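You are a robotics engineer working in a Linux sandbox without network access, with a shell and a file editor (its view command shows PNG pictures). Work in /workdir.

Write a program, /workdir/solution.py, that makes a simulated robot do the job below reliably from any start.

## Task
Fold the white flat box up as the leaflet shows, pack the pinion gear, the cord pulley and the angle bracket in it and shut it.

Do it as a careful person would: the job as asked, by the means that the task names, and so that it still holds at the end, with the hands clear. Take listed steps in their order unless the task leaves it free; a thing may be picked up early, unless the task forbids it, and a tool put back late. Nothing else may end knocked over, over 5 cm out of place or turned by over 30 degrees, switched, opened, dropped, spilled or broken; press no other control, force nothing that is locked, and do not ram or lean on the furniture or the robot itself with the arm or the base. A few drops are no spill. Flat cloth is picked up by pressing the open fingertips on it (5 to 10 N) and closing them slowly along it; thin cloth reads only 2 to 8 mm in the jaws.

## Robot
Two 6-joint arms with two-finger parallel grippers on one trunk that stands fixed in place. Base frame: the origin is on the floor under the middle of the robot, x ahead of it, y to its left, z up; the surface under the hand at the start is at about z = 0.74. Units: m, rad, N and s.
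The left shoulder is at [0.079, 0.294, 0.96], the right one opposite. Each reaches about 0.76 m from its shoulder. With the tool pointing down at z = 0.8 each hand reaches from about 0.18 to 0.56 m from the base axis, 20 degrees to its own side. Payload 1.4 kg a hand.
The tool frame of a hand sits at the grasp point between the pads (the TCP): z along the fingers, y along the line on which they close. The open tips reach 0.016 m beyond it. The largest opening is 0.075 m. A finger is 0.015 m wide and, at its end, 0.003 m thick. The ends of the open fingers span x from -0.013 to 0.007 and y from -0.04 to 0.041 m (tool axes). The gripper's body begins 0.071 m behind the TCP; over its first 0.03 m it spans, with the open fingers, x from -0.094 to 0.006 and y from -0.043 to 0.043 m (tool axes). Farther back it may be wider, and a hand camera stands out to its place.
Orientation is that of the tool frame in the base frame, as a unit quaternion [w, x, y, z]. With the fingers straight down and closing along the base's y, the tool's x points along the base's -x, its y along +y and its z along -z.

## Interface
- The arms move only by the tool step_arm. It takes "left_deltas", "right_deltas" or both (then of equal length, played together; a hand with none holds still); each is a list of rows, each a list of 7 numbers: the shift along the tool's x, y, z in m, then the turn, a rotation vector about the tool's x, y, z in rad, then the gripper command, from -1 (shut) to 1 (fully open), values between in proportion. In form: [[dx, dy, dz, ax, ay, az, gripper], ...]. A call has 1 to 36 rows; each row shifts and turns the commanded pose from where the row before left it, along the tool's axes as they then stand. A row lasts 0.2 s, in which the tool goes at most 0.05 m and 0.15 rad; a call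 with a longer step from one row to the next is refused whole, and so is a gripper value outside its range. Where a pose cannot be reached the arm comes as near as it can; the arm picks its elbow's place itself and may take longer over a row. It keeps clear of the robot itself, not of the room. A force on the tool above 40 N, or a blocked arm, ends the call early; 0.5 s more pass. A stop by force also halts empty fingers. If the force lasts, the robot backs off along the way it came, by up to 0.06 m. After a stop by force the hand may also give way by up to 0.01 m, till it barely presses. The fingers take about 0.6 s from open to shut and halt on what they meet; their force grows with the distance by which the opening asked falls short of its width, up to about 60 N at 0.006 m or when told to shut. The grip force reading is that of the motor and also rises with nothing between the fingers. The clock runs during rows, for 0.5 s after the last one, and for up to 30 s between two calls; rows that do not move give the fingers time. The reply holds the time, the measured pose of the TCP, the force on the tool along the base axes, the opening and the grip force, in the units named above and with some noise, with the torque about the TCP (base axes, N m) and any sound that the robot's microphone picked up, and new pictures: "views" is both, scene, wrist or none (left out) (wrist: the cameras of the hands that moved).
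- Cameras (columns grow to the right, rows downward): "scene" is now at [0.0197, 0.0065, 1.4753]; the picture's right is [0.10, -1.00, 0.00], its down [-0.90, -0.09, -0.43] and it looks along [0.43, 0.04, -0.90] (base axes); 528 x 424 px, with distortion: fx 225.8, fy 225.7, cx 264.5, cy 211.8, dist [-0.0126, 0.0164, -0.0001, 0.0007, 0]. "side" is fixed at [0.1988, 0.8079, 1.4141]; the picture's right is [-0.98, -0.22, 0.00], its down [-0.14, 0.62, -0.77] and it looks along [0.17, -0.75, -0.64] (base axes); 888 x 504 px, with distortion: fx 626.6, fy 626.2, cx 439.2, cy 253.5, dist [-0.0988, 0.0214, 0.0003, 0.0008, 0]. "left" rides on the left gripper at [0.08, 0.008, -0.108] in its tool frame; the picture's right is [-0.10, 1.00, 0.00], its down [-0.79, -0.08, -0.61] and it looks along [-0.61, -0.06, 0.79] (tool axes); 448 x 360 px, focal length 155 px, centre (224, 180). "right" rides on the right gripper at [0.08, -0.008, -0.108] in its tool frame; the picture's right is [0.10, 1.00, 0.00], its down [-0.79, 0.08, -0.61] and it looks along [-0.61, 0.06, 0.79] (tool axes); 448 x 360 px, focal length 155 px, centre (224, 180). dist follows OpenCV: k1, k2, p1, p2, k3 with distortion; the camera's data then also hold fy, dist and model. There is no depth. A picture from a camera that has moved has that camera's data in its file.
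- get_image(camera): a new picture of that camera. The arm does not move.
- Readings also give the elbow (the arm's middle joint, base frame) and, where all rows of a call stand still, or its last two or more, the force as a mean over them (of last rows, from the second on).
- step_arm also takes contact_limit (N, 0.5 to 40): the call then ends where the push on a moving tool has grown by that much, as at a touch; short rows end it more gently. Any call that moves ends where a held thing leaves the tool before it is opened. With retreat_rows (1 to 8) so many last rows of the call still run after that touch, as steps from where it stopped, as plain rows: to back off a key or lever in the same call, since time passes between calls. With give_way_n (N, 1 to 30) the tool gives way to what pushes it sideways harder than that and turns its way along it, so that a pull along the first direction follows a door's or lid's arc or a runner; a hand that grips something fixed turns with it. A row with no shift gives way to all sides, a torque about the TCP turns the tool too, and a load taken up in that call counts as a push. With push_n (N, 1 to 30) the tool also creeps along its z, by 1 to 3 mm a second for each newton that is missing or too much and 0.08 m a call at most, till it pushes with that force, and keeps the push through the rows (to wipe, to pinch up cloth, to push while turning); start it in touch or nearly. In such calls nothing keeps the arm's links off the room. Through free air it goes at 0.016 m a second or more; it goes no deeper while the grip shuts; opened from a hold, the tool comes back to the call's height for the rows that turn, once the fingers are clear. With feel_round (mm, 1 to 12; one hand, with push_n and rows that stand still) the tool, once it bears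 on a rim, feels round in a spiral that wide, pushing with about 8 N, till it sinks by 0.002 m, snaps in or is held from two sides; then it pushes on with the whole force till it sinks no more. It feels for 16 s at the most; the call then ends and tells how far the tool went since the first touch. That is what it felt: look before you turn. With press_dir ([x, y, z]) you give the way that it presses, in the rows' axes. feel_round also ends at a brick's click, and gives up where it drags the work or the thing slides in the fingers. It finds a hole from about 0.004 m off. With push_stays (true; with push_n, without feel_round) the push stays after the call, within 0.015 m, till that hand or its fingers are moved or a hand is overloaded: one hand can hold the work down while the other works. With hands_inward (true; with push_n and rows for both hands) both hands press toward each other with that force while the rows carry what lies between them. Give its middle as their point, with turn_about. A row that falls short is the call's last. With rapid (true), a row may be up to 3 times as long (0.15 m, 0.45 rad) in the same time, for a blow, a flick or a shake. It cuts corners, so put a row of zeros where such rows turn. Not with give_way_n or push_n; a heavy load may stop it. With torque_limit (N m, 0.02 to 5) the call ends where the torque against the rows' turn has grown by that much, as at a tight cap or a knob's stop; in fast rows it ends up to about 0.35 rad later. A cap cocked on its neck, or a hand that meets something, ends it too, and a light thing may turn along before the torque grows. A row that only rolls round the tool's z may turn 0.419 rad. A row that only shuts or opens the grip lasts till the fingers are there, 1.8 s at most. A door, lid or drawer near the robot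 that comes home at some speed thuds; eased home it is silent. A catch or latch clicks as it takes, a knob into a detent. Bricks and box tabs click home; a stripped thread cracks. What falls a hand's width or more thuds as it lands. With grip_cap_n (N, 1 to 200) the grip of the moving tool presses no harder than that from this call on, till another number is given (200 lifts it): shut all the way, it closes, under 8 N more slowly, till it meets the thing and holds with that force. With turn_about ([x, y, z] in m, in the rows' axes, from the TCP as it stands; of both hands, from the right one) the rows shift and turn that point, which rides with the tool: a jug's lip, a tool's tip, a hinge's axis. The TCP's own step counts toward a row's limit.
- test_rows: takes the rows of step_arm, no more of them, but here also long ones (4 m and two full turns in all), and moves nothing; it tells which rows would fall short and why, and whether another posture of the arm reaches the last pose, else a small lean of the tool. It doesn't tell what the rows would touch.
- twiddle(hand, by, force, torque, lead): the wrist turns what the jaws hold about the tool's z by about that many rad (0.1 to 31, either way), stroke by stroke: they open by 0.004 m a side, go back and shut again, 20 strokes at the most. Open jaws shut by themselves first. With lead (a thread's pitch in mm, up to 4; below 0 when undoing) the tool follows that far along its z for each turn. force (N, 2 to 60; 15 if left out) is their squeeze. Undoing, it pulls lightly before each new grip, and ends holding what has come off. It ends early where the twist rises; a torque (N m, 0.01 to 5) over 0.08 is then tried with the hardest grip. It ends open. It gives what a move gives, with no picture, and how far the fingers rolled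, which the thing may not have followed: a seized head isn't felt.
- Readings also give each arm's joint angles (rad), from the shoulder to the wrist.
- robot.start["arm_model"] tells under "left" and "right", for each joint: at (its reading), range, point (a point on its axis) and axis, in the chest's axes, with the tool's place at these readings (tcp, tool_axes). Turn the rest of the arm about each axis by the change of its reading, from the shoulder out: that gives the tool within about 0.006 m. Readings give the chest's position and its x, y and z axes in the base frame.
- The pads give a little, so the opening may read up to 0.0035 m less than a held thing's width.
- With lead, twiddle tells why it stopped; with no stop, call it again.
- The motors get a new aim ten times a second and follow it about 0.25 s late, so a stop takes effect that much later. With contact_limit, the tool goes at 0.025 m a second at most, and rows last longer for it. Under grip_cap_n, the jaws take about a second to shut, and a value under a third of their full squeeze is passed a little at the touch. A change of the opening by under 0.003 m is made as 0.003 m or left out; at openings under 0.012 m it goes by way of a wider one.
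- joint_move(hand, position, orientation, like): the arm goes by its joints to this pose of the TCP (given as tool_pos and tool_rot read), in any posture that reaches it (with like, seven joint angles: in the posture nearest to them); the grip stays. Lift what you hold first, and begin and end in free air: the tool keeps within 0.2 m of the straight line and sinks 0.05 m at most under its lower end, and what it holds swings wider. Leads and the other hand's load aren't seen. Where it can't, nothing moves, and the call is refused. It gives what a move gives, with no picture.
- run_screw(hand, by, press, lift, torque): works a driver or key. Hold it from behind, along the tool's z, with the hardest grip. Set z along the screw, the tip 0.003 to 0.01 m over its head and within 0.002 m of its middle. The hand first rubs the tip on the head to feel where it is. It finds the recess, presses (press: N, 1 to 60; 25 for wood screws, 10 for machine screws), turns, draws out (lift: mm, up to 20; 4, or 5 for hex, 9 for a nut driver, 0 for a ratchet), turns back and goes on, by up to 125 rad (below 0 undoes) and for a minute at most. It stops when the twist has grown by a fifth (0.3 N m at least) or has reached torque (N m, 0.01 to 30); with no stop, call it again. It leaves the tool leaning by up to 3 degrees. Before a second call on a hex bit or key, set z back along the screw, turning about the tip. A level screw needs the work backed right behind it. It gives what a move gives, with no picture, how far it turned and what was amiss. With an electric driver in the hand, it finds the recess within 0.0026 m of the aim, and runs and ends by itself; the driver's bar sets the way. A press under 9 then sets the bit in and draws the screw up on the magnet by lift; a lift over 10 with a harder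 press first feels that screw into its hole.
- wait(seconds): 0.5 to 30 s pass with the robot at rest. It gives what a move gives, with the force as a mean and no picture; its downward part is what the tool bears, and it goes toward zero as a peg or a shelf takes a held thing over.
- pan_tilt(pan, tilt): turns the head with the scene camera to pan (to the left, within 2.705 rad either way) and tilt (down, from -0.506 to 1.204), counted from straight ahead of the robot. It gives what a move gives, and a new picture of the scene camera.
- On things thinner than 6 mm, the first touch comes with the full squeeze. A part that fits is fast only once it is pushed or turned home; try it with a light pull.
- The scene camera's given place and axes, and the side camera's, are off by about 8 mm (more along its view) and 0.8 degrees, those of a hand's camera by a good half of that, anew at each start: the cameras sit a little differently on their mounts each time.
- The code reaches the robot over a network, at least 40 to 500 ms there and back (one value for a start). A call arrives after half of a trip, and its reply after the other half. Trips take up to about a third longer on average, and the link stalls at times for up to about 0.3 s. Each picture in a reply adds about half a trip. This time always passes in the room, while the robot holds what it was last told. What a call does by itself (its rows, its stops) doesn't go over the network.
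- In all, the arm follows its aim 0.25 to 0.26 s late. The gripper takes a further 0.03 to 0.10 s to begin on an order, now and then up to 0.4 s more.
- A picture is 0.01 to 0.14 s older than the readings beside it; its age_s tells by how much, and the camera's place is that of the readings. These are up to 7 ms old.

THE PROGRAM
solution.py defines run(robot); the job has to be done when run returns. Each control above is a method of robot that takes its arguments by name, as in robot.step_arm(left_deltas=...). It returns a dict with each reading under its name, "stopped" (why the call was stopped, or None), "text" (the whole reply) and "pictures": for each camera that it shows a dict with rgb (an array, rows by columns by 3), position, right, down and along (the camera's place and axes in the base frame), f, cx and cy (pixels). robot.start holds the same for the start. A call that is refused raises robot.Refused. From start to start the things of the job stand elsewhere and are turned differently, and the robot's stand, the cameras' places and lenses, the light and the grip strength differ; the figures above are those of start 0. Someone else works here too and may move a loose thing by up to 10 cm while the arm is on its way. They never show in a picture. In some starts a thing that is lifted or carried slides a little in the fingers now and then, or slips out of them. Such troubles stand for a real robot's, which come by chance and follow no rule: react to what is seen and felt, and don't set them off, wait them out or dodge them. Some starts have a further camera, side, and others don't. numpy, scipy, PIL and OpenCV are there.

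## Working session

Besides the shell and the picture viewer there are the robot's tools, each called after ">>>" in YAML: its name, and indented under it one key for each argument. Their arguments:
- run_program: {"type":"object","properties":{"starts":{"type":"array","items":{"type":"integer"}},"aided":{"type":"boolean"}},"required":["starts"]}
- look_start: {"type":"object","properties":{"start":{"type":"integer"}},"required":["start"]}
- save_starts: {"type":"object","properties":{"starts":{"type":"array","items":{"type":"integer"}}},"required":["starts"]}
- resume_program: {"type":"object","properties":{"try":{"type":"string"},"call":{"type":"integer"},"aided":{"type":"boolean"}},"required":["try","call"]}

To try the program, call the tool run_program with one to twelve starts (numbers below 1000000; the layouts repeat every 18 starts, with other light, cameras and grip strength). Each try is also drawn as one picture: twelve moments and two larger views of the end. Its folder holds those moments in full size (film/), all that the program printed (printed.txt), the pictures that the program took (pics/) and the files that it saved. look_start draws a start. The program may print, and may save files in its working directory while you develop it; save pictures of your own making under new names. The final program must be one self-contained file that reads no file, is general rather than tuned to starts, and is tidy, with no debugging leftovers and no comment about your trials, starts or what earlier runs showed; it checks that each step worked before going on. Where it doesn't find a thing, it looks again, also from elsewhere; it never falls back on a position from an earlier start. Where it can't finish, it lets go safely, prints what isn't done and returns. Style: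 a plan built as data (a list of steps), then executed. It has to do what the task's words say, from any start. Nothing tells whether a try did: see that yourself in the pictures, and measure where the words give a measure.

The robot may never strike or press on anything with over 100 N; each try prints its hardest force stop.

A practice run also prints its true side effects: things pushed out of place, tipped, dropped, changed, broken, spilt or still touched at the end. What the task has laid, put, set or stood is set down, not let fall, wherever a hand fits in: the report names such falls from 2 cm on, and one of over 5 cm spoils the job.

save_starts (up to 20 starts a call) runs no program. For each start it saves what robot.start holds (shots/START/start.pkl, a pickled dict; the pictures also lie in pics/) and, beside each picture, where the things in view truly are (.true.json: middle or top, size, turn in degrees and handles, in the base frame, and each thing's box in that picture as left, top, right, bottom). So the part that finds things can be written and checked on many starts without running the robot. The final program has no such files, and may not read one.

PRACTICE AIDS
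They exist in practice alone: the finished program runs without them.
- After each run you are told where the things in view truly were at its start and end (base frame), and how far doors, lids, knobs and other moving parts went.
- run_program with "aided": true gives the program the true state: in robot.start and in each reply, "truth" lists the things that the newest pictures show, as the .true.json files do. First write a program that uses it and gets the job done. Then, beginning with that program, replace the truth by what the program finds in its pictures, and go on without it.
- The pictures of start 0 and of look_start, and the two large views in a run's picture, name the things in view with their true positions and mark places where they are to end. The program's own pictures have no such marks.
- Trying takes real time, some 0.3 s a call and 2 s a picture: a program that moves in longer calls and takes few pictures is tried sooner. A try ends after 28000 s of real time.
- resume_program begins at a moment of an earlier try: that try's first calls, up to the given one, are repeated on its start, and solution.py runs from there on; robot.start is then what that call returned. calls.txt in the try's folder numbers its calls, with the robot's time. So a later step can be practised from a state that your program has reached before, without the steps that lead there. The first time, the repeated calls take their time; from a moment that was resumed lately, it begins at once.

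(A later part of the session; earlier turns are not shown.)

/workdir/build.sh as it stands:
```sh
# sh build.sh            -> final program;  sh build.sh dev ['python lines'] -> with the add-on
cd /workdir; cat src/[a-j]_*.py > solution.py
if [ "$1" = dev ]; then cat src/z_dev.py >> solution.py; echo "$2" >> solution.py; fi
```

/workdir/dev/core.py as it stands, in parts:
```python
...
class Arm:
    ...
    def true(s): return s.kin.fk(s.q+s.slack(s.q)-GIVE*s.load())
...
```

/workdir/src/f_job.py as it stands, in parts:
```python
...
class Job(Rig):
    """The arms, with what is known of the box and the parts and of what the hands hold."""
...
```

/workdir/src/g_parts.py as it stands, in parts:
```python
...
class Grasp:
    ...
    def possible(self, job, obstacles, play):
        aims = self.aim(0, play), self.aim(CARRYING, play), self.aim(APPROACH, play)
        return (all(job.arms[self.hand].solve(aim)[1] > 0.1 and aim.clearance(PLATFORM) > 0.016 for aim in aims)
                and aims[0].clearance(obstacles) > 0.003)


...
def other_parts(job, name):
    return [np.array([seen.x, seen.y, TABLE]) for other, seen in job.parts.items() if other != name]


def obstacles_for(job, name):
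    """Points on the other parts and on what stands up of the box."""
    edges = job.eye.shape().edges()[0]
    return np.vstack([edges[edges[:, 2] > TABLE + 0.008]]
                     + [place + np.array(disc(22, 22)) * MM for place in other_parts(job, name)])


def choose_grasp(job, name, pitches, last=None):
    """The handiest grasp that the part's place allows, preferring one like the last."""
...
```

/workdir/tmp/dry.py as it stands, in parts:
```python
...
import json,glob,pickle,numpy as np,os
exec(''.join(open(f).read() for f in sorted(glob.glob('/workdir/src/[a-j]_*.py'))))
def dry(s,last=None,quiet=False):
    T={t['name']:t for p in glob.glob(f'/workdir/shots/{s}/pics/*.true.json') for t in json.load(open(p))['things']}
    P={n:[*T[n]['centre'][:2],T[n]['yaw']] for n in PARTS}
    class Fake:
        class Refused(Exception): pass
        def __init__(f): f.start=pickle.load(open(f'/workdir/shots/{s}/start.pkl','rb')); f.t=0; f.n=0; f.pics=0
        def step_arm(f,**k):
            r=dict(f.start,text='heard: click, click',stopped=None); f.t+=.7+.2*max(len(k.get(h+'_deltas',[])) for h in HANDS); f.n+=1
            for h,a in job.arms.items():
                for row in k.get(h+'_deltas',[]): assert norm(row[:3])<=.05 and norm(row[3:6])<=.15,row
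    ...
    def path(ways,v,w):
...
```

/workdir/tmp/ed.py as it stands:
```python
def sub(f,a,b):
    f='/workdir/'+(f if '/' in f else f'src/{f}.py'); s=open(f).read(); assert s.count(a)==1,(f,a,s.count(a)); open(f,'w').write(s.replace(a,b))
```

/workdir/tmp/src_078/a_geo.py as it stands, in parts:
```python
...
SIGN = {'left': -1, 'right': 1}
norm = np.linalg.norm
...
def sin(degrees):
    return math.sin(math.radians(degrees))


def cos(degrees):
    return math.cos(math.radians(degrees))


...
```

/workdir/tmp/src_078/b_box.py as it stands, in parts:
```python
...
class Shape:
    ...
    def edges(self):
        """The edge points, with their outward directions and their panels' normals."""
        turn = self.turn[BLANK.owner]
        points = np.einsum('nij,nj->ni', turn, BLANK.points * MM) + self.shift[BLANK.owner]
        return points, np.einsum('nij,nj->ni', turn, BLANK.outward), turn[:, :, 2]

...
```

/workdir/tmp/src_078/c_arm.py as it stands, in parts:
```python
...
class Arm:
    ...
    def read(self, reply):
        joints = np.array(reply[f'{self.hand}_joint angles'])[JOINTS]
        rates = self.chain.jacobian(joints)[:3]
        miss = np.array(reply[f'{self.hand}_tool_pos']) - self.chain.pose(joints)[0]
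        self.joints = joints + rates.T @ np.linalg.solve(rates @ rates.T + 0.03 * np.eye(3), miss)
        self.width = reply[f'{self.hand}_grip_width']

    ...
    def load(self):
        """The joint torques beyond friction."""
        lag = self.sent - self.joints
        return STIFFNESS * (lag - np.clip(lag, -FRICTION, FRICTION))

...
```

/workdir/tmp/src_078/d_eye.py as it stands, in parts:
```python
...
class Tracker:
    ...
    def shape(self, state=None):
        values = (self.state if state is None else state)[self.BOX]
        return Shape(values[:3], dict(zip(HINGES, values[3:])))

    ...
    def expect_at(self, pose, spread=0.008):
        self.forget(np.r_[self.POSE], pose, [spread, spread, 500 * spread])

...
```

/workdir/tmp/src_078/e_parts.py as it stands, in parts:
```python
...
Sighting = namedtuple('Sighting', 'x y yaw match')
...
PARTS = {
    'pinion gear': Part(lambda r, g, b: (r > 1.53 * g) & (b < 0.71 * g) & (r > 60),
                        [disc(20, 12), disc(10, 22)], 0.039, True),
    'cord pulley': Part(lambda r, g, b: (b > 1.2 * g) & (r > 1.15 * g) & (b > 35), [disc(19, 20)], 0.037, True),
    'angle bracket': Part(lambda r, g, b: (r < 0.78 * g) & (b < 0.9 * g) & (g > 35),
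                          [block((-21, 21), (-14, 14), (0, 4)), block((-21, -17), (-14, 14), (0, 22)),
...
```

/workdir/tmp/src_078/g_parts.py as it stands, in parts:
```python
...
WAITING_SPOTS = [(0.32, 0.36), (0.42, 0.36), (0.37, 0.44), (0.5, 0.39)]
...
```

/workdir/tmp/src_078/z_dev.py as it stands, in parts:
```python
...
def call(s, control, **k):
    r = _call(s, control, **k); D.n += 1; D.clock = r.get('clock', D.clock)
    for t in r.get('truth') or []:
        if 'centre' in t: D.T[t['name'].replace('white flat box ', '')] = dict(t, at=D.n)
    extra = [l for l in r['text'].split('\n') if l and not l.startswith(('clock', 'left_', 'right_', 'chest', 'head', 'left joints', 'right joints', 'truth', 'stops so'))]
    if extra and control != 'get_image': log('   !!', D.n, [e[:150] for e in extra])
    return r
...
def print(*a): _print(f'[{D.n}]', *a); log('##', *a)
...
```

```bash
cd /workdir && cat > tmp/mc.py <<'EOF'
# Monte Carlo: is there a grasp and a waiting spot for every part after one is moved by up to 10 cm
import sys,json,glob,pickle,numpy as np,time
exec(''.join(open(f).read() for f in sorted(glob.glob('/workdir/src/[a-j]_*.py'))))
rng=np.random.default_rng(int(sys.argv[1])); t0=time.time(); n=bad=0
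def spot(job,name,grasp):
    taken = np.vstack([job.eye.shape().edges()[0], *other_parts(job, name)])[:, :2]
    goals = (replace(grasp, x=x, y=-y * SIGN[grasp.hand], face=face) for room in (0.08, 0.055) for x, y in WAITING_SPOTS for face in (0, 45, -45, 90, -90) if norm(taken - [x, -y * SIGN[grasp.hand]], axis=1).min() > room)
    o = obstacles_for(job, name); return next((g for g in goals if g.possible(job, o, 0.012)), None)
while time.time()-t0<float(sys.argv[2]):
    s=int(rng.integers(100,136))
    T={t['name']:t for p in glob.glob(f'/workdir/shots/{s}/pics/*.true.json') for t in json.load(open(p))['things']}
    class F: start=pickle.load(open(f'/workdir/shots/{s}/start.pkl','rb'))
    job=Job(F); b=T['white flat box']; job.eye.expect_at([*b['centre'][:2],b['yaw']])
    for a in job.arms.values(): a.errors[:6]=np.radians(rng.normal(0,1,6))*[.5,.5,.5,1,1,1]
    P={k:np.array([*T[k]['centre'][:2],T[k]['yaw']]) for k in PARTS}; m=list(PARTS)[rng.integers(3)]
    a=rng.uniform(0,360); P[m]=P[m]+[.09*cos(a),.09*sin(a),rng.uniform(-30,30)]
    E=job.eye.shape().edges()[0][:,:2]
    if norm(E-P[m][:2],axis=1).min()<.03 or any(norm(P[k][:2]-P[m][:2])<.05 for k in P if k!=m) or P[m][0]<.16 or P[m][0]>.62: continue
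    job.parts={k:Sighting(p[0]+rng.normal(0,.005),p[1]+rng.normal(0,.005),p[2],.9) for k,p in P.items()}; n+=1; tries=0; why=None
    for step in range(3):
        names=[k for k,v in job.parts.items() if not (0.29<v.x<.48 and abs(v.y)>.32)]
        if not names: break
        name=max(names,key=lambda k:job.parts[k].x); g=choose_grasp(job,name,PITCHES)
        if not g:
            stuck=name; name=min(set(PARTS)-{name},key=lambda o:math.dist(job.parts[o][:2],job.parts[name][:2])); g=choose_grasp(job,name,PITCHES)
        goal=g and spot(job,name,g)
        if not goal: why=('no grasp' if not g else 'no spot',name); break
        job.parts[name]=Sighting(goal.x,goal.y,job.parts[name].yaw+goal.face-g.face,.9)
    left=[k for k,v in job.parts.items() if not (0.29<v.x<.53 and abs(v.y)>.32)]
    if why or left: bad+=1; print(s%18,why,left,{k.split()[1]:(np.array(v[:3])*[1e3,1e3,1]).round().astype(int).tolist() for k,v in job.parts.items()},flush=True)
print(n,bad)
EOF
python3 tmp/mc.py 1 400 > tmp/mc1.txt & python3 tmp/mc.py 2 400 > tmp/mc2.txt; wait; cat tmp/mc1.txt tmp/mc2.txt | cut -c1-170 | head -40; tail -qn1 tmp/mc1.txt tmp/mc2.txt
```

```text
8 None ['pinion gear'] {'gear': [284, 163, -149], 'pulley': [500, -390, 110], 'bracket': [377, -410, -81]}
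17 None ['pinion gear'] {'gear': [357, 117, 151], 'pulley': [500, -390, -74], 'bracket': [381, -365, -164]}
8 None ['pinion gear'] {'gear': [282, 150, -149], 'pulley': [500, -390, 110], 'bracket': [371, -418, -63]}
17 None ['pinion gear'] {'gear': [359, 115, 151], 'pulley': [500, -390, -74], 'bracket': [384, -365, -179]}
17 None ['pinion gear'] {'gear': [352, 129, 151], 'pulley': [500, -390, -74], 'bracket': [397, -379, -177]}
8 None ['pinion gear'] {'gear': [287, 158, -149], 'pulley': [500, -390, 110], 'bracket': [370, -422, -62]}
1 None ['angle bracket'] {'gear': [320, 360, -137], 'pulley': [320, -360, -135], 'bracket': [154, -220, 74]}
3 None ['pinion gear'] {'gear': [149, 209, 154], 'pulley': [320, -360, 32], 'bracket': [420, -360, -180]}
10 None ['pinion gear'] {'gear': [304, 146, 80], 'pulley': [500, -390, 50], 'bracket': [380, -370, -126]}
17 None ['pinion gear'] {'gear': [359, 118, 151], 'pulley': [500, -390, -74], 'bracket': [379, -366, -188]}
8 None ['pinion gear'] {'gear': [285, 148, -149], 'pulley': [500, -390, 110], 'bracket': [373, -418, -54]}
2981 11
10 None ['pinion gear'] {'gear': [311, 142, 80], 'pulley': [357, -373, 35], 'bracket': [500, -390, -180]}
10 None ['pinion gear'] {'gear': [304, 136, 80], 'pulley': [500, -390, 50], 'bracket': [392, -391, -152]}
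17 None ['pinion gear'] {'gear': [352, 118, 151], 'pulley': [500, -390, -74], 'bracket': [393, -368, -163]}
8 None ['pinion gear'] {'gear': [279, 159, -149], 'pulley': [500, -390, 110], 'bracket': [369, -416, -95]}
10 None ['pinion gear'] {'gear': [304, 146, 80], 'pulley': [356, -370, 65], 'bracket': [500, -390, -180]}
8 None ['pinion gear'] {'gear': [294, 156, -149], 'pulley': [500, -390, 110], 'bracket': [370, -408, -74]}
10 None ['pinion gear'] {'gear': [304, 131, 80], 'pulley': [500, -390, 50], 'bracket': [384, -367, -110]}
10 None ['pinion gear'] {'gear': [303, 130, 80], 'pulley': [500, -390, 50], 'bracket': [381, -389, -123]}
3011 8
2981 11
3011 8
```

```bash
cd /workdir && python3 - <<'EOF'
import sys; sys.path.insert(0, 'tmp')
from ed import sub
sub('g_parts', '''    names = [name for name, seen in job.parts.items() if not (0.29 < seen.x < 0.48 and abs(seen.y) > 0.32)]
''', '''    names = [name for name, seen in job.parts.items() if not is_aside(seen)]
''')
sub('g_parts', '''def is_packed(job, name):''', '''def is_aside(seen):
    return 0.29 < seen.x < 0.53 and abs(seen.y) > max(0.32, seen.x - 0.15)


def is_packed(job, name):''')
EOF
(timeout 560 python3 tmp/dry.py all 24 0 > tmp/d0.txt 2>&1 &) ; timeout 560 python3 tmp/dry.py all 24 1 > tmp/d1.txt 2>&1; sleep 15; cat tmp/d0.txt tmp/d1.txt | grep -v "face\|stand_side\|stand_front\|fold_flap" | tr '\n' ';' | cut -c1-1200
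rm -rf tmp/src_079; cp -r src tmp/src_079; sh build.sh dev 'TRIES=3'
```

```text
0 ok 650;2 ok 664;4 ok 646;6 ok 652;8 ok 633;10 ok 655;12 ok 646;14 ok 650;16 ok 648;1 ok 648;3 ok 648;5 ok 647;7 ok 647;9 ok 632;11 ok 650;13 ok 633;15 ok 646;   tight hands/platform/table/commanded/leaflet [527. 154.  37. 527.  -4.] pick:1451;   tight hands/platform/table/commanded/leaflet [526.  38.  54. 526.  10.] carry_over:1464;17 ok 648;
```

>>> run_program:
  starts: [86,77,82,80,89,78,81,83,84,85,73,76]
  aided: true

```text
start 86: the program ran to its end; ended at 755 s after 342 calls; force stops 0; side effects: none; picture: runs/079_start86/film.png
truly, at the start (base frame, m): white flat box middle [0.344, -0.122, 0.741], turned -90.0 degrees; pinion gear middle [0.342, 0.173, 0.751], turned -16.0 degrees; white flat box inside top [0.346, -0.122, 0.743], turned -90.0 degrees; cord pulley middle [0.236, -0.298, 0.75], turned -31.0 degrees; angle bracket middle [0.431, -0.3, 0.751], turned 9.0 degrees; white flat box left front ear middle [0.261, -0.017, 0.741], turned to 0.0 degrees (shut 90.0, open 0.0); white flat box right front ear middle [0.263, -0.227, 0.741], turned to 0.0 degrees (shut 90.0, open 0.0); white flat box right side middle [0.344, -0.227, 0.741], turned to 0.0 degrees (shut 90.0, open 0.0); white flat box left side middle [0.343, -0.017, 0.741], turned to 0.0 degrees (shut 90.0, open 0.0); white flat box front wall middle [0.263, -0.122, 0.741], turned to -0.0 degrees (shut 90.0, open 0.0); white flat box right back ear middle [0.425, -0.226, 0.741], turned to 0.0 degrees (shut 90.0, open 0.0); white flat box wall top middle [0.241, -0.122, 0.741], turned to -0.0 degrees (shut 90.0, open 0.0); white flat box inner wall middle [0.219, -0.123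, 0.741], turned to 0.0 degrees (shut 90.0, open 0.0); white flat box left back ear middle [0.424, -0.017, 0.741], turned to 0.0 degrees (shut 90.0, open 0.0); white flat box back wall middle [0.425, -0.121, 0.741], turned to -0.0 degrees (shut 90.0, open 0.0); white flat box right lid wing middle [0.504, -0.216, 0.741], turned to 0.0 degrees (shut 90.0, open 0.0)
truly, at the end (base frame, m): white flat box middle [0.378, -0.024, 0.741], turned -1.0 degrees; pinion gear middle [0.328, -0.021, 0.754], turned -2.0 degrees; white flat box inside top [0.378, -0.022, 0.743], turned -1.0 degrees; cord pulley middle [0.373, 0.004, 0.753], turned -33.0 degrees; angle bracket middle [0.414, -0.031, 0.754], turned -1.0 degrees; white flat box wall top middle [0.378, -0.084, 0.779], turned to 86.2 degrees (shut 90.0, open 0.0); white flat box left front ear middle [0.314, -0.083, 0.76], turned to 89.5 degrees (shut 90.0, open 0.0); white flat box front wall middle [0.378, -0.087, 0.76], turned to 89.2 degrees (shut 90.0, open 0.0); white flat box inner wall middle [0.378, -0.08, 0.761], turned to 92.8 degrees (shut 90.0, open 0.0); white flat box lid flap middle [0.378, -0.075, 0.759], turned to 82.5 degrees (shut 90.0, open 0.0); white flat box right front ear middle [0.441, -0.084, 0.76], turned to 89.5 degrees (shut 90.0, open 0.0); white flat box left back ear middle [0.314, 0.036, 0.76], turned to 89.2 degrees (shut 90.0, open 0.0); white flat box back wall middle [0.379, 0.04, 0.76], turned to 86.3 degrees (shut 90.0, open 0.0); white flat box left side middle [0.292, -0.023, 0.76], turned to 89.8 degrees (shut 90.0, open 0.0); white flat box left lid wing middle [0.297, -0.018, 0.762], turned to 91.0 degrees (shut 90.0, open 0.0); white flat box lid middle [0.378, -0.017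, 0.776], turned to 96.5 degrees (shut 90.0, open 0.0)
truly, parts that move: white flat box left front ear turns from 90 (shut) to 0 (open) degrees: 0 at the start, -21.9 to 148.9 on the way, 89.5 at the end; white flat box right front ear turns from 90 (shut) to 0 (open) degrees: 0 at the start, -23.7 to 148.3 on the way, 89.5 at the end; white flat box right side turns from 90 (shut) to 0 (open) degrees: 0 at the start, 0 to 144.3 on the way, 88.7 at the end; white flat box left side turns from 90 (shut) to 0 (open) degrees: 0 at the start, 0 to 143.7 on the way, 89.8 at the end; white flat box front wall turns from 90 (shut) to 0 (open) degrees: -0 at the start, -2.9 to 90.8 on the way, 89.2 at the end; white flat box right back ear turns from 90 (shut) to 0 (open) degrees: 0 at the start, -23.6 to 147.6 on the way, 89.2 at the end; white flat box wall top turns from 90 (shut) to 0 (open) degrees: -0 at the start, -0 to 98.3 on the way, 86.2 at the end; white flat box inner wall turns from 90 (shut) to 0 (open) degrees: 0 at the start, -1.4 to 109.5 on the way, 92.8 at the end
[187] Could not crease the front wall's top: the inner wall does not stay up
[341] The box is folded, packed and shut.

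start 77: the program ran to its end; ended at 816 s after 357 calls; force stops 1, the hardest at 40 N; side effects: none; picture: runs/079_start77/film.png
truly, at the start (base frame, m): white flat box middle [0.326, -0.022, 0.741], turned -68.0 degrees; pinion gear middle [0.318, 0.199, 0.751], turned 121.0 degrees; white flat box inside top [0.327, -0.022, 0.743], turned -68.0 degrees; cord pulley middle [0.202, -0.224, 0.75], turned 76.0 degrees; angle bracket middle [0.3, -0.235, 0.751], turned 76.0 degrees; white flat box left side middle [0.286, 0.075, 0.741], turned to 0.0 degrees (shut 90.0, open 0.0); white flat box left back ear middle [0.361, 0.105, 0.741], turned to 0.0 degrees (shut 90.0, open 0.0); white flat box back wall middle [0.401, 0.008, 0.741], turned to -0.0 degrees (shut 90.0, open 0.0); white flat box left front ear middle [0.21, 0.044, 0.741], turned to 0.0 degrees (shut 90.0, open 0.0); white flat box left lid wing middle [0.438, 0.126, 0.741], turned to 0.0 degrees (shut 90.0, open 0.0); white flat box front wall middle [0.25, -0.053, 0.741], turned to -0.0 degrees (shut 90.0, open 0.0); white flat box lid middle [0.472, 0.037, 0.741], turned to -0.0 degrees (shut 90.0, open 0.0); white flat box wall top middle [0.23, -0.061, 0.741], turned to -0.0 degrees (shut 90.0, open 0.0); white flat box right front ear middle [0.289, -0.15, 0.741], turned to 0.0 degrees (shut 90.0, open 0.0); white flat box inner wall middle [0.21, -0.069, 0.741], turned to 0.0 degrees (shut 90.0, open 0.0); white flat box right side middle [0.365, -0.12, 0.741], turned to 0.0 degrees (shut 90.0, open 0.0)
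truly, at the end (base frame, m): white flat box middle [0.377, -0.022, 0.741], turned 1.0 degrees; pinion gear middle [0.327, -0.021, 0.754], turned 136.0 degrees; white flat box inside top [0.377, -0.02, 0.743], turned 1.0 degrees; cord pulley middle [0.368, 0.004, 0.753], turned 106.0 degrees; angle bracket middle [0.414, -0.033, 0.754], turned 1.0 degrees; white flat box wall top middle [0.378, -0.081, 0.779], turned to 84.2 degrees (shut 90.0, open 0.0); white flat box left front ear middle [0.314, -0.082, 0.76], turned to 89.5 degrees (shut 90.0, open 0.0); white flat box front wall middle [0.378, -0.085, 0.76], turned to 89.2 degrees (shut 90.0, open 0.0); white flat box inner wall middle [0.378, -0.078, 0.761], turned to 94.7 degrees (shut 90.0, open 0.0); white flat box lid flap middle [0.377, -0.073, 0.758], turned to 82.2 degrees (shut 90.0, open 0.0); white flat box right front ear middle [0.441, -0.08, 0.759], turned to 89.5 degrees (shut 90.0, open 0.0); white flat box left back ear middle [0.31, 0.037, 0.76], turned to 89.2 degrees (shut 90.0, open 0.0); white flat box back wall middle [0.376, 0.042, 0.76], turned to 86.3 degrees (shut 90.0, open 0.0); white flat box left side middle [0.29, -0.023, 0.76], turned to 89.9 degrees (shut 90.0, open 0.0); white flat box left lid wing middle [0.295, -0.017, 0.762], turned to 90.7 degrees (shut 90.0, open 0.0); white flat box lid middle [0.377, -0.014, 0.775], turned to 96.9 degrees (shut 90.0, open 0.0)
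truly, parts that move: white flat box left side turns from 90 (shut) to 0 (open) degrees: 0 at the start, 0 to 146.3 on the way, 89.9 at the end; white flat box left back ear turns from 90 (shut) to 0 (open) degrees: 0 at the start, -28 to 150.1 on the way, 89.2 at the end; white flat box back wall turns from 90 (shut) to 0 (open) degrees: -0 at the start, -5.2 to 90.8 on the way, 86.3 at the end; white flat box left front ear turns from 90 (shut) to 0 (open) degrees: 0 at the start, -28 to 148.5 on the way, 89.5 at the end; white flat box left lid wing turns from 90 (shut) to 0 (open) degrees: 0 at the start, 0 to 153.4 on the way, 90.7 at the end; white flat box front wall turns from 90 (shut) to 0 (open) degrees: -0 at the start, -0 to 90.8 on the way, 89.2 at the end; white flat box lid turns from 90 (shut) to 0 (open) degrees: -0 at the start, -0.1 to 96.9 on the way, 96.9 at the end; white flat box wall top turns from 90 (shut) to 0 (open) degrees: -0 at the start, -0 to 98.6 on the way, 84.2 at the end
[174] Could not crease the front wall's top: an arm was stopped in row 3 (right hand): the force on the tool passed its limit at 40 N (the readings are from after the stop); the commanded pose is now the measured one
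[267] Could not pack the angle bracket: the box is not as it should be
[356] The box is folded, packed and shut.

start 82: the program ran to its end; ended at 747 s after 321 calls; force stops 0; side effects: none; picture: runs/079_start82/film.png
truly, at the start (base frame, m): white flat box middle [0.445, -0.141, 0.741], turned -3.0 degrees; pinion gear middle [0.307, 0.138, 0.751], turned 80.0 degrees; white flat box inside top [0.445, -0.139, 0.743], turned -3.0 degrees; cord pulley middle [0.305, -0.295, 0.75], turned 50.0 degrees; angle bracket middle [0.47, -0.345, 0.751], turned -133.0 degrees; white flat box left lid wing middle [0.359, 0.024, 0.741], turned to 0.0 degrees (shut 90.0, open 0.0); white flat box left back ear middle [0.345, -0.055, 0.741], turned to 0.0 degrees (shut 90.0, open 0.0); white flat box left front ear middle [0.335, -0.217, 0.741], turned to 0.0 degrees (shut 90.0, open 0.0); white flat box left side middle [0.34, -0.135, 0.741], turned to 0.0 degrees (shut 90.0, open 0.0); white flat box inner wall middle [0.438, -0.265, 0.741], turned to 0.0 degrees (shut 90.0, open 0.0); white flat box lid middle [0.454, 0.016, 0.741], turned to -0.0 degrees (shut 90.0, open 0.0); white flat box wall top middle [0.439, -0.244, 0.741], turned to -0.0 degrees (shut 90.0, open 0.0); white flat box front wall middle [0.44, -0.222, 0.741], turned to -0.0 degrees (shut 90.0, open 0.0); white flat box back wall middle [0.45, -0.06, 0.741], turned to -0.0 degrees (shut 90.0, open 0.0); white flat box lid flap middle [0.459, 0.087, 0.741], turned to 0.0 degrees (shut 90.0, open 0.0); white flat box right lid wing middle [0.55, 0.013, 0.741], turned to 0.0 degrees (shut 90.0, open 0.0)
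truly, at the end (base frame, m): white flat box middle [0.37, -0.034, 0.741], turned -2.0 degrees; pinion gear middle [0.318, -0.027, 0.754], turned 95.0 degrees; white flat box inside top [0.37, -0.032, 0.743], turned -2.0 degrees; cord pulley middle [0.36, 0.0, 0.753], turned 51.0 degrees; angle bracket middle [0.391, -0.04, 0.754], turned 178.0 degrees; white flat box wall top middle [0.368, -0.094, 0.779], turned to 86.8 degrees (shut 90.0, open 0.0); white flat box left front ear middle [0.304, -0.091, 0.76], turned to 89.5 degrees (shut 90.0, open 0.0); white flat box front wall middle [0.367, -0.097, 0.76], turned to 89.2 degrees (shut 90.0, open 0.0); white flat box inner wall middle [0.368, -0.09, 0.761], turned to 92.1 degrees (shut 90.0, open 0.0); white flat box lid flap middle [0.368, -0.085, 0.758], turned to 82.1 degrees (shut 90.0, open 0.0); white flat box right front ear middle [0.431, -0.096, 0.76], turned to 89.5 degrees (shut 90.0, open 0.0); white flat box left back ear middle [0.307, 0.028, 0.76], turned to 89.3 degrees (shut 90.0, open 0.0); white flat box back wall middle [0.372, 0.03, 0.76], turned to 86.3 degrees (shut 90.0, open 0.0); white flat box left side middle [0.283, -0.031, 0.76], turned to 89.9 degrees (shut 90.0, open 0.0); white flat box left lid wing middle [0.288, -0.025, 0.762], turned to 90.0 degrees (shut 90.0, open 0.0); white flat box lid middle [0.37, -0.027, 0.775], turned to 97.0 degrees (shut 90.0, open 0.0)
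truly, parts that move: white flat box left lid wing turns from 90 (shut) to 0 (open) degrees: 0 at the start, 0 to 152.5 on the way, 90 at the end; white flat box left back ear turns from 90 (shut) to 0 (open) degrees: 0 at the start, -25.3 to 150.4 on the way, 89.3 at the end; white flat box left front ear turns from 90 (shut) to 0 (open) degrees: 0 at the start, -25.3 to 149.1 on the way, 89.5 at the end; white flat box left side turns from 90 (shut) to 0 (open) degrees: 0 at the start, 0 to 144.9 on the way, 89.9 at the end; white flat box inner wall turns from 90 (shut) to 0 (open) degrees: 0 at the start, 0 to 109.8 on the way, 92.1 at the end; white flat box lid turns from 90 (shut) to 0 (open) degrees: -0 at the start, -0.2 to 97 on the way, 97 at the end; white flat box wall top turns from 90 (shut) to 0 (open) degrees: -0 at the start, -0 to 98.8 on the way, 86.8 at the end; white flat box front wall turns from 90 (shut) to 0 (open) degrees: -0 at the start, -0.1 to 90.7 on the way, 89.2 at the end
[320] The box is folded, packed and shut.

start 80: the program ran to its end; ended at 732 s after 305 calls; force stops 0; side effects: none; picture: runs/079_start80/film.png
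truly, at the start (base frame, m): white flat box middle [0.438, -0.009, 0.741], turned -114.0 degrees; pinion gear middle [0.284, 0.156, 0.751], turned -149.0 degrees; white flat box inside top [0.439, -0.01, 0.743], turned -114.0 degrees; cord pulley middle [0.433, -0.247, 0.75], turned 110.0 degrees; angle bracket middle [0.324, -0.347, 0.751], turned -70.0 degrees; white flat box inner wall middle [0.324, 0.042, 0.741], turned to 0.0 degrees (shut 90.0, open 0.0); white flat box wall top middle [0.343, 0.033, 0.741], turned to -0.0 degrees (shut 90.0, open 0.0); white flat box front wall middle [0.363, 0.024, 0.741], turned to -0.0 degrees (shut 90.0, open 0.0); white flat box right front ear middle [0.32, -0.071, 0.741], turned to 0.0 degrees (shut 90.0, open 0.0); white flat box left front ear middle [0.406, 0.12, 0.741], turned to 0.0 degrees (shut 90.0, open 0.0); white flat box right side middle [0.395, -0.105, 0.741], turned to 0.0 degrees (shut 90.0, open 0.0); white flat box left side middle [0.481, 0.087, 0.741], turned to 0.0 degrees (shut 90.0, open 0.0); white flat box right back ear middle [0.468, -0.138, 0.741], turned to 0.0 degrees (shut 90.0, open 0.0); white flat box back wall middle [0.512, -0.043, 0.741], turned to -0.0 degrees (shut 90.0, open 0.0); white flat box right lid wing middle [0.544, -0.162, 0.741], turned to 0.0 degrees (shut 90.0, open 0.0); white flat box left back ear middle [0.554, 0.053, 0.741], turned to 0.0 degrees (shut 90.0, open 0.0)
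truly, at the end (base frame, m): white flat box middle [0.377, -0.03, 0.741], turned -2.0 degrees; pinion gear middle [0.326, -0.025, 0.754], turned -144.0 degrees; white flat box inside top [0.377, -0.028, 0.743], turned -2.0 degrees; cord pulley middle [0.366, 0.003, 0.753], turned 110.0 degrees; angle bracket middle [0.413, -0.039, 0.754], turned -4.0 degrees; white flat box wall top middle [0.374, -0.089, 0.779], turned to 86.7 degrees (shut 90.0, open 0.0); white flat box left front ear middle [0.311, -0.087, 0.76], turned to 89.5 degrees (shut 90.0, open 0.0); white flat box front wall middle [0.374, -0.093, 0.76], turned to 89.2 degrees (shut 90.0, open 0.0); white flat box inner wall middle [0.375, -0.086, 0.761], turned to 92.2 degrees (shut 90.0, open 0.0); white flat box lid flap middle [0.375, -0.081, 0.759], turned to 82.9 degrees (shut 90.0, open 0.0); white flat box right front ear middle [0.438, -0.092, 0.76], turned to 89.5 degrees (shut 90.0, open 0.0); white flat box left back ear middle [0.314, 0.032, 0.76], turned to 89.2 degrees (shut 90.0, open 0.0); white flat box back wall middle [0.379, 0.034, 0.76], turned to 86.2 degrees (shut 90.0, open 0.0); white flat box left side middle [0.29, -0.026, 0.76], turned to 89.8 degrees (shut 90.0, open 0.0); white flat box lid middle [0.377, -0.022, 0.776], turned to 96.2 degrees (shut 90.0, open 0.0); white flat box left lid wing middle [0.295, -0.021, 0.762], turned to 91.0 degrees (shut 90.0, open 0.0)
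truly, parts that move: white flat box inner wall turns from 90 (shut) to 0 (open) degrees: 0 at the start, 0 to 109.4 on the way, 92.2 at the end; white flat box wall top turns from 90 (shut) to 0 (open) degrees: -0 at the start, -0 to 98.3 on the way, 86.7 at the end; white flat box front wall turns from 90 (shut) to 0 (open) degrees: -0 at the start, -0.1 to 90.7 on the way, 89.2 at the end; white flat box right front ear turns from 90 (shut) to 0 (open) degrees: 0 at the start, -27.5 to 148.9 on the way, 89.5 at the end; white flat box left front ear turns from 90 (shut) to 0 (open) degrees: 0 at the start, -22.8 to 148.3 on the way, 89.5 at the end; white flat box right side turns from 90 (shut) to 0 (open) degrees: 0 at the start, 0 to 145.7 on the way, 88.7 at the end; white flat box left side turns from 90 (shut) to 0 (open) degrees: 0 at the start, 0 to 144 on the way, 89.8 at the end; white flat box right back ear turns from 90 (shut) to 0 (open) degrees: 0 at the start, -27.5 to 142.8 on the way, 89.2 at the end
[304] The box is folded, packed and shut.

start 89: the program ran to its end; ended at 718 s after 319 calls; force stops 0; side effects: none; picture: runs/079_start89/film.png
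truly, at the start (base frame, m): white flat box middle [0.382, -0.129, 0.741], turned -85.0 degrees; pinion gear middle [0.359, 0.118, 0.751], turned 151.0 degrees; white flat box inside top [0.384, -0.129, 0.743], turned -85.0 degrees; cord pulley middle [0.586, -0.293, 0.75], turned -74.0 degrees; angle bracket middle [0.459, -0.314, 0.751], turned -173.0 degrees; white flat box right front ear middle [0.311, -0.241, 0.741], turned to 0.0 degrees (shut 90.0, open 0.0); white flat box right side middle [0.392, -0.234, 0.741], turned to 0.0 degrees (shut 90.0, open 0.0); white flat box left front ear middle [0.291, -0.032, 0.741], turned to 0.0 degrees (shut 90.0, open 0.0); white flat box wall top middle [0.28, -0.139, 0.741], turned to -0.0 degrees (shut 90.0, open 0.0); white flat box front wall middle [0.301, -0.137, 0.741], turned to -0.0 degrees (shut 90.0, open 0.0); white flat box inner wall middle [0.258, -0.141, 0.741], turned to -0.0 degrees (shut 90.0, open 0.0); white flat box left side middle [0.372, -0.024, 0.741], turned to 0.0 degrees (shut 90.0, open 0.0); white flat box right back ear middle [0.472, -0.226, 0.741], turned to 0.0 degrees (shut 90.0, open 0.0); white flat box left back ear middle [0.452, -0.017, 0.741], turned to 0.0 degrees (shut 90.0, open 0.0); white flat box back wall middle [0.463, -0.121, 0.741], turned to -0.0 degrees (shut 90.0, open 0.0); white flat box right lid wing middle [0.55, -0.209, 0.741], turned to 0.0 degrees (shut 90.0, open 0.0)
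truly, at the end (base frame, m): white flat box middle [0.373, -0.021, 0.741], turned 0.0 degrees; pinion gear middle [0.323, -0.019, 0.754], turned 165.0 degrees; white flat box inside top [0.373, -0.02, 0.743], turned 0.0 degrees; cord pulley middle [0.362, 0.006, 0.753], turned -90.0 degrees; angle bracket middle [0.396, -0.028, 0.754], turned -179.0 degrees; white flat box wall top middle [0.373, -0.081, 0.779], turned to 87.1 degrees (shut 90.0, open 0.0); white flat box left front ear middle [0.309, -0.081, 0.76], turned to 89.4 degrees (shut 90.0, open 0.0); white flat box front wall middle [0.373, -0.084, 0.76], turned to 89.2 degrees (shut 90.0, open 0.0); white flat box inner wall middle [0.373, -0.077, 0.761], turned to 91.8 degrees (shut 90.0, open 0.0); white flat box lid flap middle [0.373, -0.073, 0.76], turned to 83.2 degrees (shut 90.0, open 0.0); white flat box right front ear middle [0.437, -0.081, 0.76], turned to 89.4 degrees (shut 90.0, open 0.0); white flat box left back ear middle [0.307, 0.038, 0.76], turned to 89.2 degrees (shut 90.0, open 0.0); white flat box left side middle [0.286, -0.022, 0.76], turned to 89.8 degrees (shut 90.0, open 0.0); white flat box back wall middle [0.373, 0.042, 0.76], turned to 86.2 degrees (shut 90.0, open 0.0); white flat box left lid wing middle [0.291, -0.016, 0.763], turned to 91.3 degrees (shut 90.0, open 0.0); white flat box lid middle [0.373, -0.014, 0.776], turned to 95.9 degrees (shut 90.0, open 0.0)
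truly, parts that move: white flat box right front ear turns from 90 (shut) to 0 (open) degrees: 0 at the start, -19.6 to 148.6 on the way, 89.4 at the end; white flat box right side turns from 90 (shut) to 0 (open) degrees: 0 at the start, 0 to 142.8 on the way, 88.7 at the end; white flat box left front ear turns from 90 (shut) to 0 (open) degrees: 0 at the start, -28.2 to 148.6 on the way, 89.4 at the end; white flat box wall top turns from 90 (shut) to 0 (open) degrees: -0 at the start, -0 to 98.2 on the way, 87.1 at the end; white flat box front wall turns from 90 (shut) to 0 (open) degrees: -0 at the start, -0.1 to 90.7 on the way, 89.2 at the end; white flat box inner wall turns from 90 (shut) to 0 (open) degrees: -0 at the start, -0 to 109.6 on the way, 91.8 at the end; white flat box left side turns from 90 (shut) to 0 (open) degrees: 0 at the start, 0 to 146.4 on the way, 89.8 at the end; white flat box right back ear turns from 90 (shut) to 0 (open) degrees: 0 at the start, -19.5 to 143.9 on the way, 89.2 at the end
[230] Could not pack the cord pulley: the cord pulley is no longer there
[318] The box is folded, packed and shut.

start 78: the program ran to its end; ended at 683 s after 310 calls; force stops 1, the hardest at 40 N; side effects: none; picture: runs/079_start78/film.png
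truly, at the start (base frame, m): white flat box middle [0.321, 0.126, 0.741], turned -94.0 degrees; pinion gear middle [0.254, 0.312, 0.751], turned 0.0 degrees; white flat box inside top [0.323, 0.126, 0.743], turned -94.0 degrees; cord pulley middle [0.334, -0.133, 0.75], turned -103.0 degrees; angle bracket middle [0.203, -0.077, 0.751], turned -107.0 degrees; white flat box right front ear middle [0.232, 0.027, 0.741], turned to 0.0 degrees (shut 90.0, open 0.0); white flat box right side middle [0.314, 0.021, 0.741], turned to 0.0 degrees (shut 90.0, open 0.0); white flat box right back ear middle [0.394, 0.016, 0.741], turned to 0.0 degrees (shut 90.0, open 0.0); white flat box left side middle [0.329, 0.231, 0.741], turned to 0.0 degrees (shut 90.0, open 0.0); white flat box left front ear middle [0.247, 0.237, 0.741], turned to 0.0 degrees (shut 90.0, open 0.0); white flat box front wall middle [0.24, 0.132, 0.741], turned to -0.0 degrees (shut 90.0, open 0.0); white flat box left back ear middle [0.409, 0.225, 0.741], turned to 0.0 degrees (shut 90.0, open 0.0); white flat box wall top middle [0.219, 0.133, 0.741], turned to -0.0 degrees (shut 90.0, open 0.0); white flat box inner wall middle [0.197, 0.135, 0.741], turned to 0.0 degrees (shut 90.0, open 0.0); white flat box back wall middle [0.402, 0.12, 0.741], turned to -0.0 degrees (shut 90.0, open 0.0); white flat box right lid wing middle [0.474, 0.019, 0.741], turned to 0.0 degrees (shut 90.0, open 0.0)
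truly, at the end (base frame, m): white flat box middle [0.36, -0.024, 0.741], turned 1.0 degrees; pinion gear middle [0.311, -0.021, 0.754], turned -60.0 degrees; white flat box inside top [0.36, -0.022, 0.743], turned 1.0 degrees; cord pulley middle [0.347, 0.009, 0.753], turned -118.0 degrees; angle bracket middle [0.395, -0.031, 0.754], turned 0.0 degrees; white flat box wall top middle [0.36, -0.083, 0.779], turned to 86.5 degrees (shut 90.0, open 0.0); white flat box left front ear middle [0.296, -0.084, 0.76], turned to 89.5 degrees (shut 90.0, open 0.0); white flat box front wall middle [0.36, -0.087, 0.76], turned to 89.2 degrees (shut 90.0, open 0.0); white flat box inner wall middle [0.36, -0.079, 0.761], turned to 92.5 degrees (shut 90.0, open 0.0); white flat box lid flap middle [0.36, -0.075, 0.758], turned to 82.3 degrees (shut 90.0, open 0.0); white flat box right front ear middle [0.424, -0.082, 0.76], turned to 89.5 degrees (shut 90.0, open 0.0); white flat box left back ear middle [0.294, 0.035, 0.76], turned to 89.2 degrees (shut 90.0, open 0.0); white flat box back wall middle [0.359, 0.04, 0.76], turned to 86.3 degrees (shut 90.0, open 0.0); white flat box left side middle [0.273, -0.025, 0.76], turned to 89.8 degrees (shut 90.0, open 0.0); white flat box left lid wing middle [0.278, -0.019, 0.762], turned to 90.9 degrees (shut 90.0, open 0.0); white flat box lid middle [0.36, -0.016, 0.775], turned to 96.7 degrees (shut 90.0, open 0.0)
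truly, parts that move: white flat box right front ear turns from 90 (shut) to 0 (open) degrees: 0 at the start, -28 to 148.2 on the way, 89.5 at the end; white flat box right side turns from 90 (shut) to 0 (open) degrees: 0 at the start, 0 to 146 on the way, 88.7 at the end; white flat box right back ear turns from 90 (shut) to 0 (open) degrees: 0 at the start, -28 to 145.8 on the way, 89.2 at the end; white flat box left side turns from 90 (shut) to 0 (open) degrees: 0 at the start, 0 to 146.8 on the way, 89.8 at the end; white flat box left front ear turns from 90 (shut) to 0 (open) degrees: 0 at the start, -30.3 to 149 on the way, 89.5 at the end; white flat box front wall turns from 90 (shut) to 0 (open) degrees: -0 at the start, -0 to 90.7 on the way, 89.2 at the end; white flat box left back ear turns from 90 (shut) to 0 (open) degrees: 0 at the start, -30.2 to 146.2 on the way, 89.2 at the end; white flat box wall top turns from 90 (shut) to 0 (open) degrees: -0 at the start, -0 to 98.4 on the way, 86.5 at the end
[309] The box is folded, packed and shut.

start 81: the program ran to its end; ended at 681 s after 313 calls; force stops 2, the hardest at 40 N; side effects: none; picture: runs/079_start81/film.png
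truly, at the start (base frame, m): white flat box middle [0.38, -0.029, 0.741], turned -101.0 degrees; pinion gear middle [0.405, 0.187, 0.751], turned -20.0 degrees; white flat box inside top [0.382, -0.03, 0.743], turned -101.0 degrees; cord pulley middle [0.406, -0.218, 0.75], turned -96.0 degrees; angle bracket middle [0.34, -0.349, 0.751], turned -107.0 degrees; white flat box left front ear middle [0.32, 0.09, 0.741], turned to 0.0 degrees (shut 90.0, open 0.0); white flat box left side middle [0.401, 0.074, 0.741], turned to 0.0 degrees (shut 90.0, open 0.0); white flat box front wall middle [0.3, -0.013, 0.741], turned to -0.0 degrees (shut 90.0, open 0.0); white flat box wall top middle [0.279, -0.009, 0.741], turned to -0.0 degrees (shut 90.0, open 0.0); white flat box inner wall middle [0.258, -0.005, 0.741], turned to 0.0 degrees (shut 90.0, open 0.0); white flat box left back ear middle [0.479, 0.058, 0.741], turned to 0.0 degrees (shut 90.0, open 0.0); white flat box right side middle [0.36, -0.132, 0.741], turned to 0.0 degrees (shut 90.0, open 0.0); white flat box right front ear middle [0.279, -0.116, 0.741], turned to 0.0 degrees (shut 90.0, open 0.0); white flat box back wall middle [0.46, -0.045, 0.741], turned to -0.0 degrees (shut 90.0, open 0.0); white flat box right back ear middle [0.439, -0.148, 0.741], turned to 0.0 degrees (shut 90.0, open 0.0); white flat box left lid wing middle [0.555, 0.033, 0.741], turned to 0.0 degrees (shut 90.0, open 0.0)
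truly, at the end (base frame, m): white flat box middle [0.366, -0.022, 0.741], turned 0.0 degrees; pinion gear middle [0.314, -0.019, 0.754], turned -7.0 degrees; white flat box inside top [0.366, -0.021, 0.743], turned 0.0 degrees; cord pulley middle [0.355, 0.012, 0.753], turned -96.0 degrees; angle bracket middle [0.388, -0.03, 0.754], turned -179.0 degrees; white flat box wall top middle [0.366, -0.082, 0.779], turned to 87.7 degrees (shut 90.0, open 0.0); white flat box left front ear middle [0.303, -0.082, 0.76], turned to 89.5 degrees (shut 90.0, open 0.0); white flat box front wall middle [0.366, -0.085, 0.76], turned to 89.2 degrees (shut 90.0, open 0.0); white flat box inner wall middle [0.366, -0.078, 0.761], turned to 91.2 degrees (shut 90.0, open 0.0); white flat box lid flap middle [0.366, -0.073, 0.758], turned to 82.4 degrees (shut 90.0, open 0.0); white flat box right front ear middle [0.43, -0.081, 0.76], turned to 89.5 degrees (shut 90.0, open 0.0); white flat box left back ear middle [0.3, 0.036, 0.76], turned to 89.2 degrees (shut 90.0, open 0.0); white flat box left side middle [0.279, -0.023, 0.76], turned to 89.8 degrees (shut 90.0, open 0.0); white flat box back wall middle [0.365, 0.041, 0.76], turned to 86.3 degrees (shut 90.0, open 0.0); white flat box left lid wing middle [0.284, -0.018, 0.762], turned to 90.8 degrees (shut 90.0, open 0.0); white flat box lid middle [0.366, -0.015, 0.775], turned to 96.7 degrees (shut 90.0, open 0.0)
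truly, parts that move: white flat box left front ear turns from 90 (shut) to 0 (open) degrees: 0 at the start, -33.8 to 149.4 on the way, 89.5 at the end; white flat box left side turns from 90 (shut) to 0 (open) degrees: 0 at the start, 0 to 147.7 on the way, 89.8 at the end; white flat box front wall turns from 90 (shut) to 0 (open) degrees: -0 at the start, -0.1 to 90.7 on the way, 89.2 at the end; white flat box wall top turns from 90 (shut) to 0 (open) degrees: -0 at the start, -0 to 98.5 on the way, 87.7 at the end; white flat box inner wall turns from 90 (shut) to 0 (open) degrees: 0 at the start, 0 to 109.9 on the way, 91.2 at the end; white flat box left back ear turns from 90 (shut) to 0 (open) degrees: 0 at the start, -33.8 to 146.6 on the way, 89.2 at the end; white flat box right side turns from 90 (shut) to 0 (open) degrees: 0 at the start, 0 to 146.6 on the way, 88.8 at the end; white flat box right front ear turns from 90 (shut) to 0 (open) degrees: 0 at the start, -29 to 148.4 on the way, 89.5 at the end
[312] The box is folded, packed and shut.

start 83: the program ran to its end; ended at 715 s after 311 calls; force stops 0; side effects: none; picture: runs/079_start83/film.png
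truly, at the start (base frame, m): white flat box middle [0.366, 0.115, 0.741], turned -93.0 degrees; pinion gear middle [0.287, 0.308, 0.751], turned -7.0 degrees; white flat box inside top [0.368, 0.115, 0.743], turned -93.0 degrees; cord pulley middle [0.269, -0.054, 0.75], turned -51.0 degrees; angle bracket middle [0.289, -0.119, 0.751], turned 85.0 degrees; white flat box left side middle [0.371, 0.22, 0.741], turned to 0.0 degrees (shut 90.0, open 0.0); white flat box left front ear middle [0.29, 0.224, 0.741], turned to 0.0 degrees (shut 90.0, open 0.0); white flat box front wall middle [0.285, 0.119, 0.741], turned to -0.0 degrees (shut 90.0, open 0.0); white flat box left back ear middle [0.452, 0.215, 0.741], turned to 0.0 degrees (shut 90.0, open 0.0); white flat box wall top middle [0.263, 0.12, 0.741], turned to -0.0 degrees (shut 90.0, open 0.0); white flat box inner wall middle [0.242, 0.121, 0.741], turned to 0.0 degrees (shut 90.0, open 0.0); white flat box right front ear middle [0.279, 0.014, 0.741], turned to 0.0 degrees (shut 90.0, open 0.0); white flat box back wall middle [0.447, 0.111, 0.741], turned to -0.0 degrees (shut 90.0, open 0.0); white flat box right side middle [0.361, 0.01, 0.741], turned to 0.0 degrees (shut 90.0, open 0.0); white flat box left lid wing middle [0.531, 0.202, 0.741], turned to 0.0 degrees (shut 90.0, open 0.0); white flat box lid middle [0.523, 0.107, 0.741], turned to -0.0 degrees (shut 90.0, open 0.0)
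truly, at the end (base frame, m): white flat box middle [0.374, -0.037, 0.741], turned -4.0 degrees; pinion gear middle [0.323, -0.033, 0.754], turned -50.0 degrees; white flat box inside top [0.374, -0.036, 0.743], turned -4.0 degrees; cord pulley middle [0.364, -0.006, 0.753], turned -96.0 degrees; angle bracket middle [0.414, -0.047, 0.754], turned -4.0 degrees; white flat box wall top middle [0.37, -0.097, 0.779], turned to 86.5 degrees (shut 90.0, open 0.0); white flat box left front ear middle [0.307, -0.093, 0.76], turned to 89.5 degrees (shut 90.0, open 0.0); white flat box front wall middle [0.37, -0.1, 0.76], turned to 89.2 degrees (shut 90.0, open 0.0); white flat box inner wall middle [0.371, -0.093, 0.761], turned to 92.4 degrees (shut 90.0, open 0.0); white flat box lid flap middle [0.371, -0.088, 0.758], turned to 82.2 degrees (shut 90.0, open 0.0); white flat box right front ear middle [0.434, -0.101, 0.76], turned to 89.5 degrees (shut 90.0, open 0.0); white flat box left back ear middle [0.313, 0.026, 0.76], turned to 89.2 degrees (shut 90.0, open 0.0); white flat box back wall middle [0.378, 0.026, 0.76], turned to 86.3 degrees (shut 90.0, open 0.0); white flat box left side middle [0.288, -0.032, 0.76], turned to 89.9 degrees (shut 90.0, open 0.0); white flat box lid middle [0.375, -0.03, 0.775], turned to 96.9 degrees (shut 90.0, open 0.0); white flat box left lid wing middle [0.293, -0.026, 0.762], turned to 90.5 degrees (shut 90.0, open 0.0)
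truly, parts that move: white flat box left side turns from 90 (shut) to 0 (open) degrees: 0 at the start, 0 to 142.1 on the way, 89.9 at the end; white flat box left front ear turns from 90 (shut) to 0 (open) degrees: 0 at the start, -17.7 to 148.4 on the way, 89.5 at the end; white flat box front wall turns from 90 (shut) to 0 (open) degrees: -0 at the start, -0 to 90.7 on the way, 89.2 at the end; white flat box left back ear turns from 90 (shut) to 0 (open) degrees: 0 at the start, -17.6 to 148.7 on the way, 89.2 at the end; white flat box wall top turns from 90 (shut) to 0 (open) degrees: -0 at the start, -0 to 98.3 on the way, 86.5 at the end; white flat box inner wall turns from 90 (shut) to 0 (open) degrees: 0 at the start, 0 to 110.5 on the way, 92.4 at the end; white flat box right front ear turns from 90 (shut) to 0 (open) degrees: 0 at the start, -29.5 to 148.8 on the way, 89.5 at the end; white flat box back wall turns from 90 (shut) to 0 (open) degrees: -0 at the start, -3.1 to 90.9 on the way, 86.3 at the end
[310] The box is folded, packed and shut.

start 84: the program ran to its end; ended at 737 s after 313 calls; force stops 1, the hardest at 40 N; side effects: none; picture: runs/079_start84/film.png
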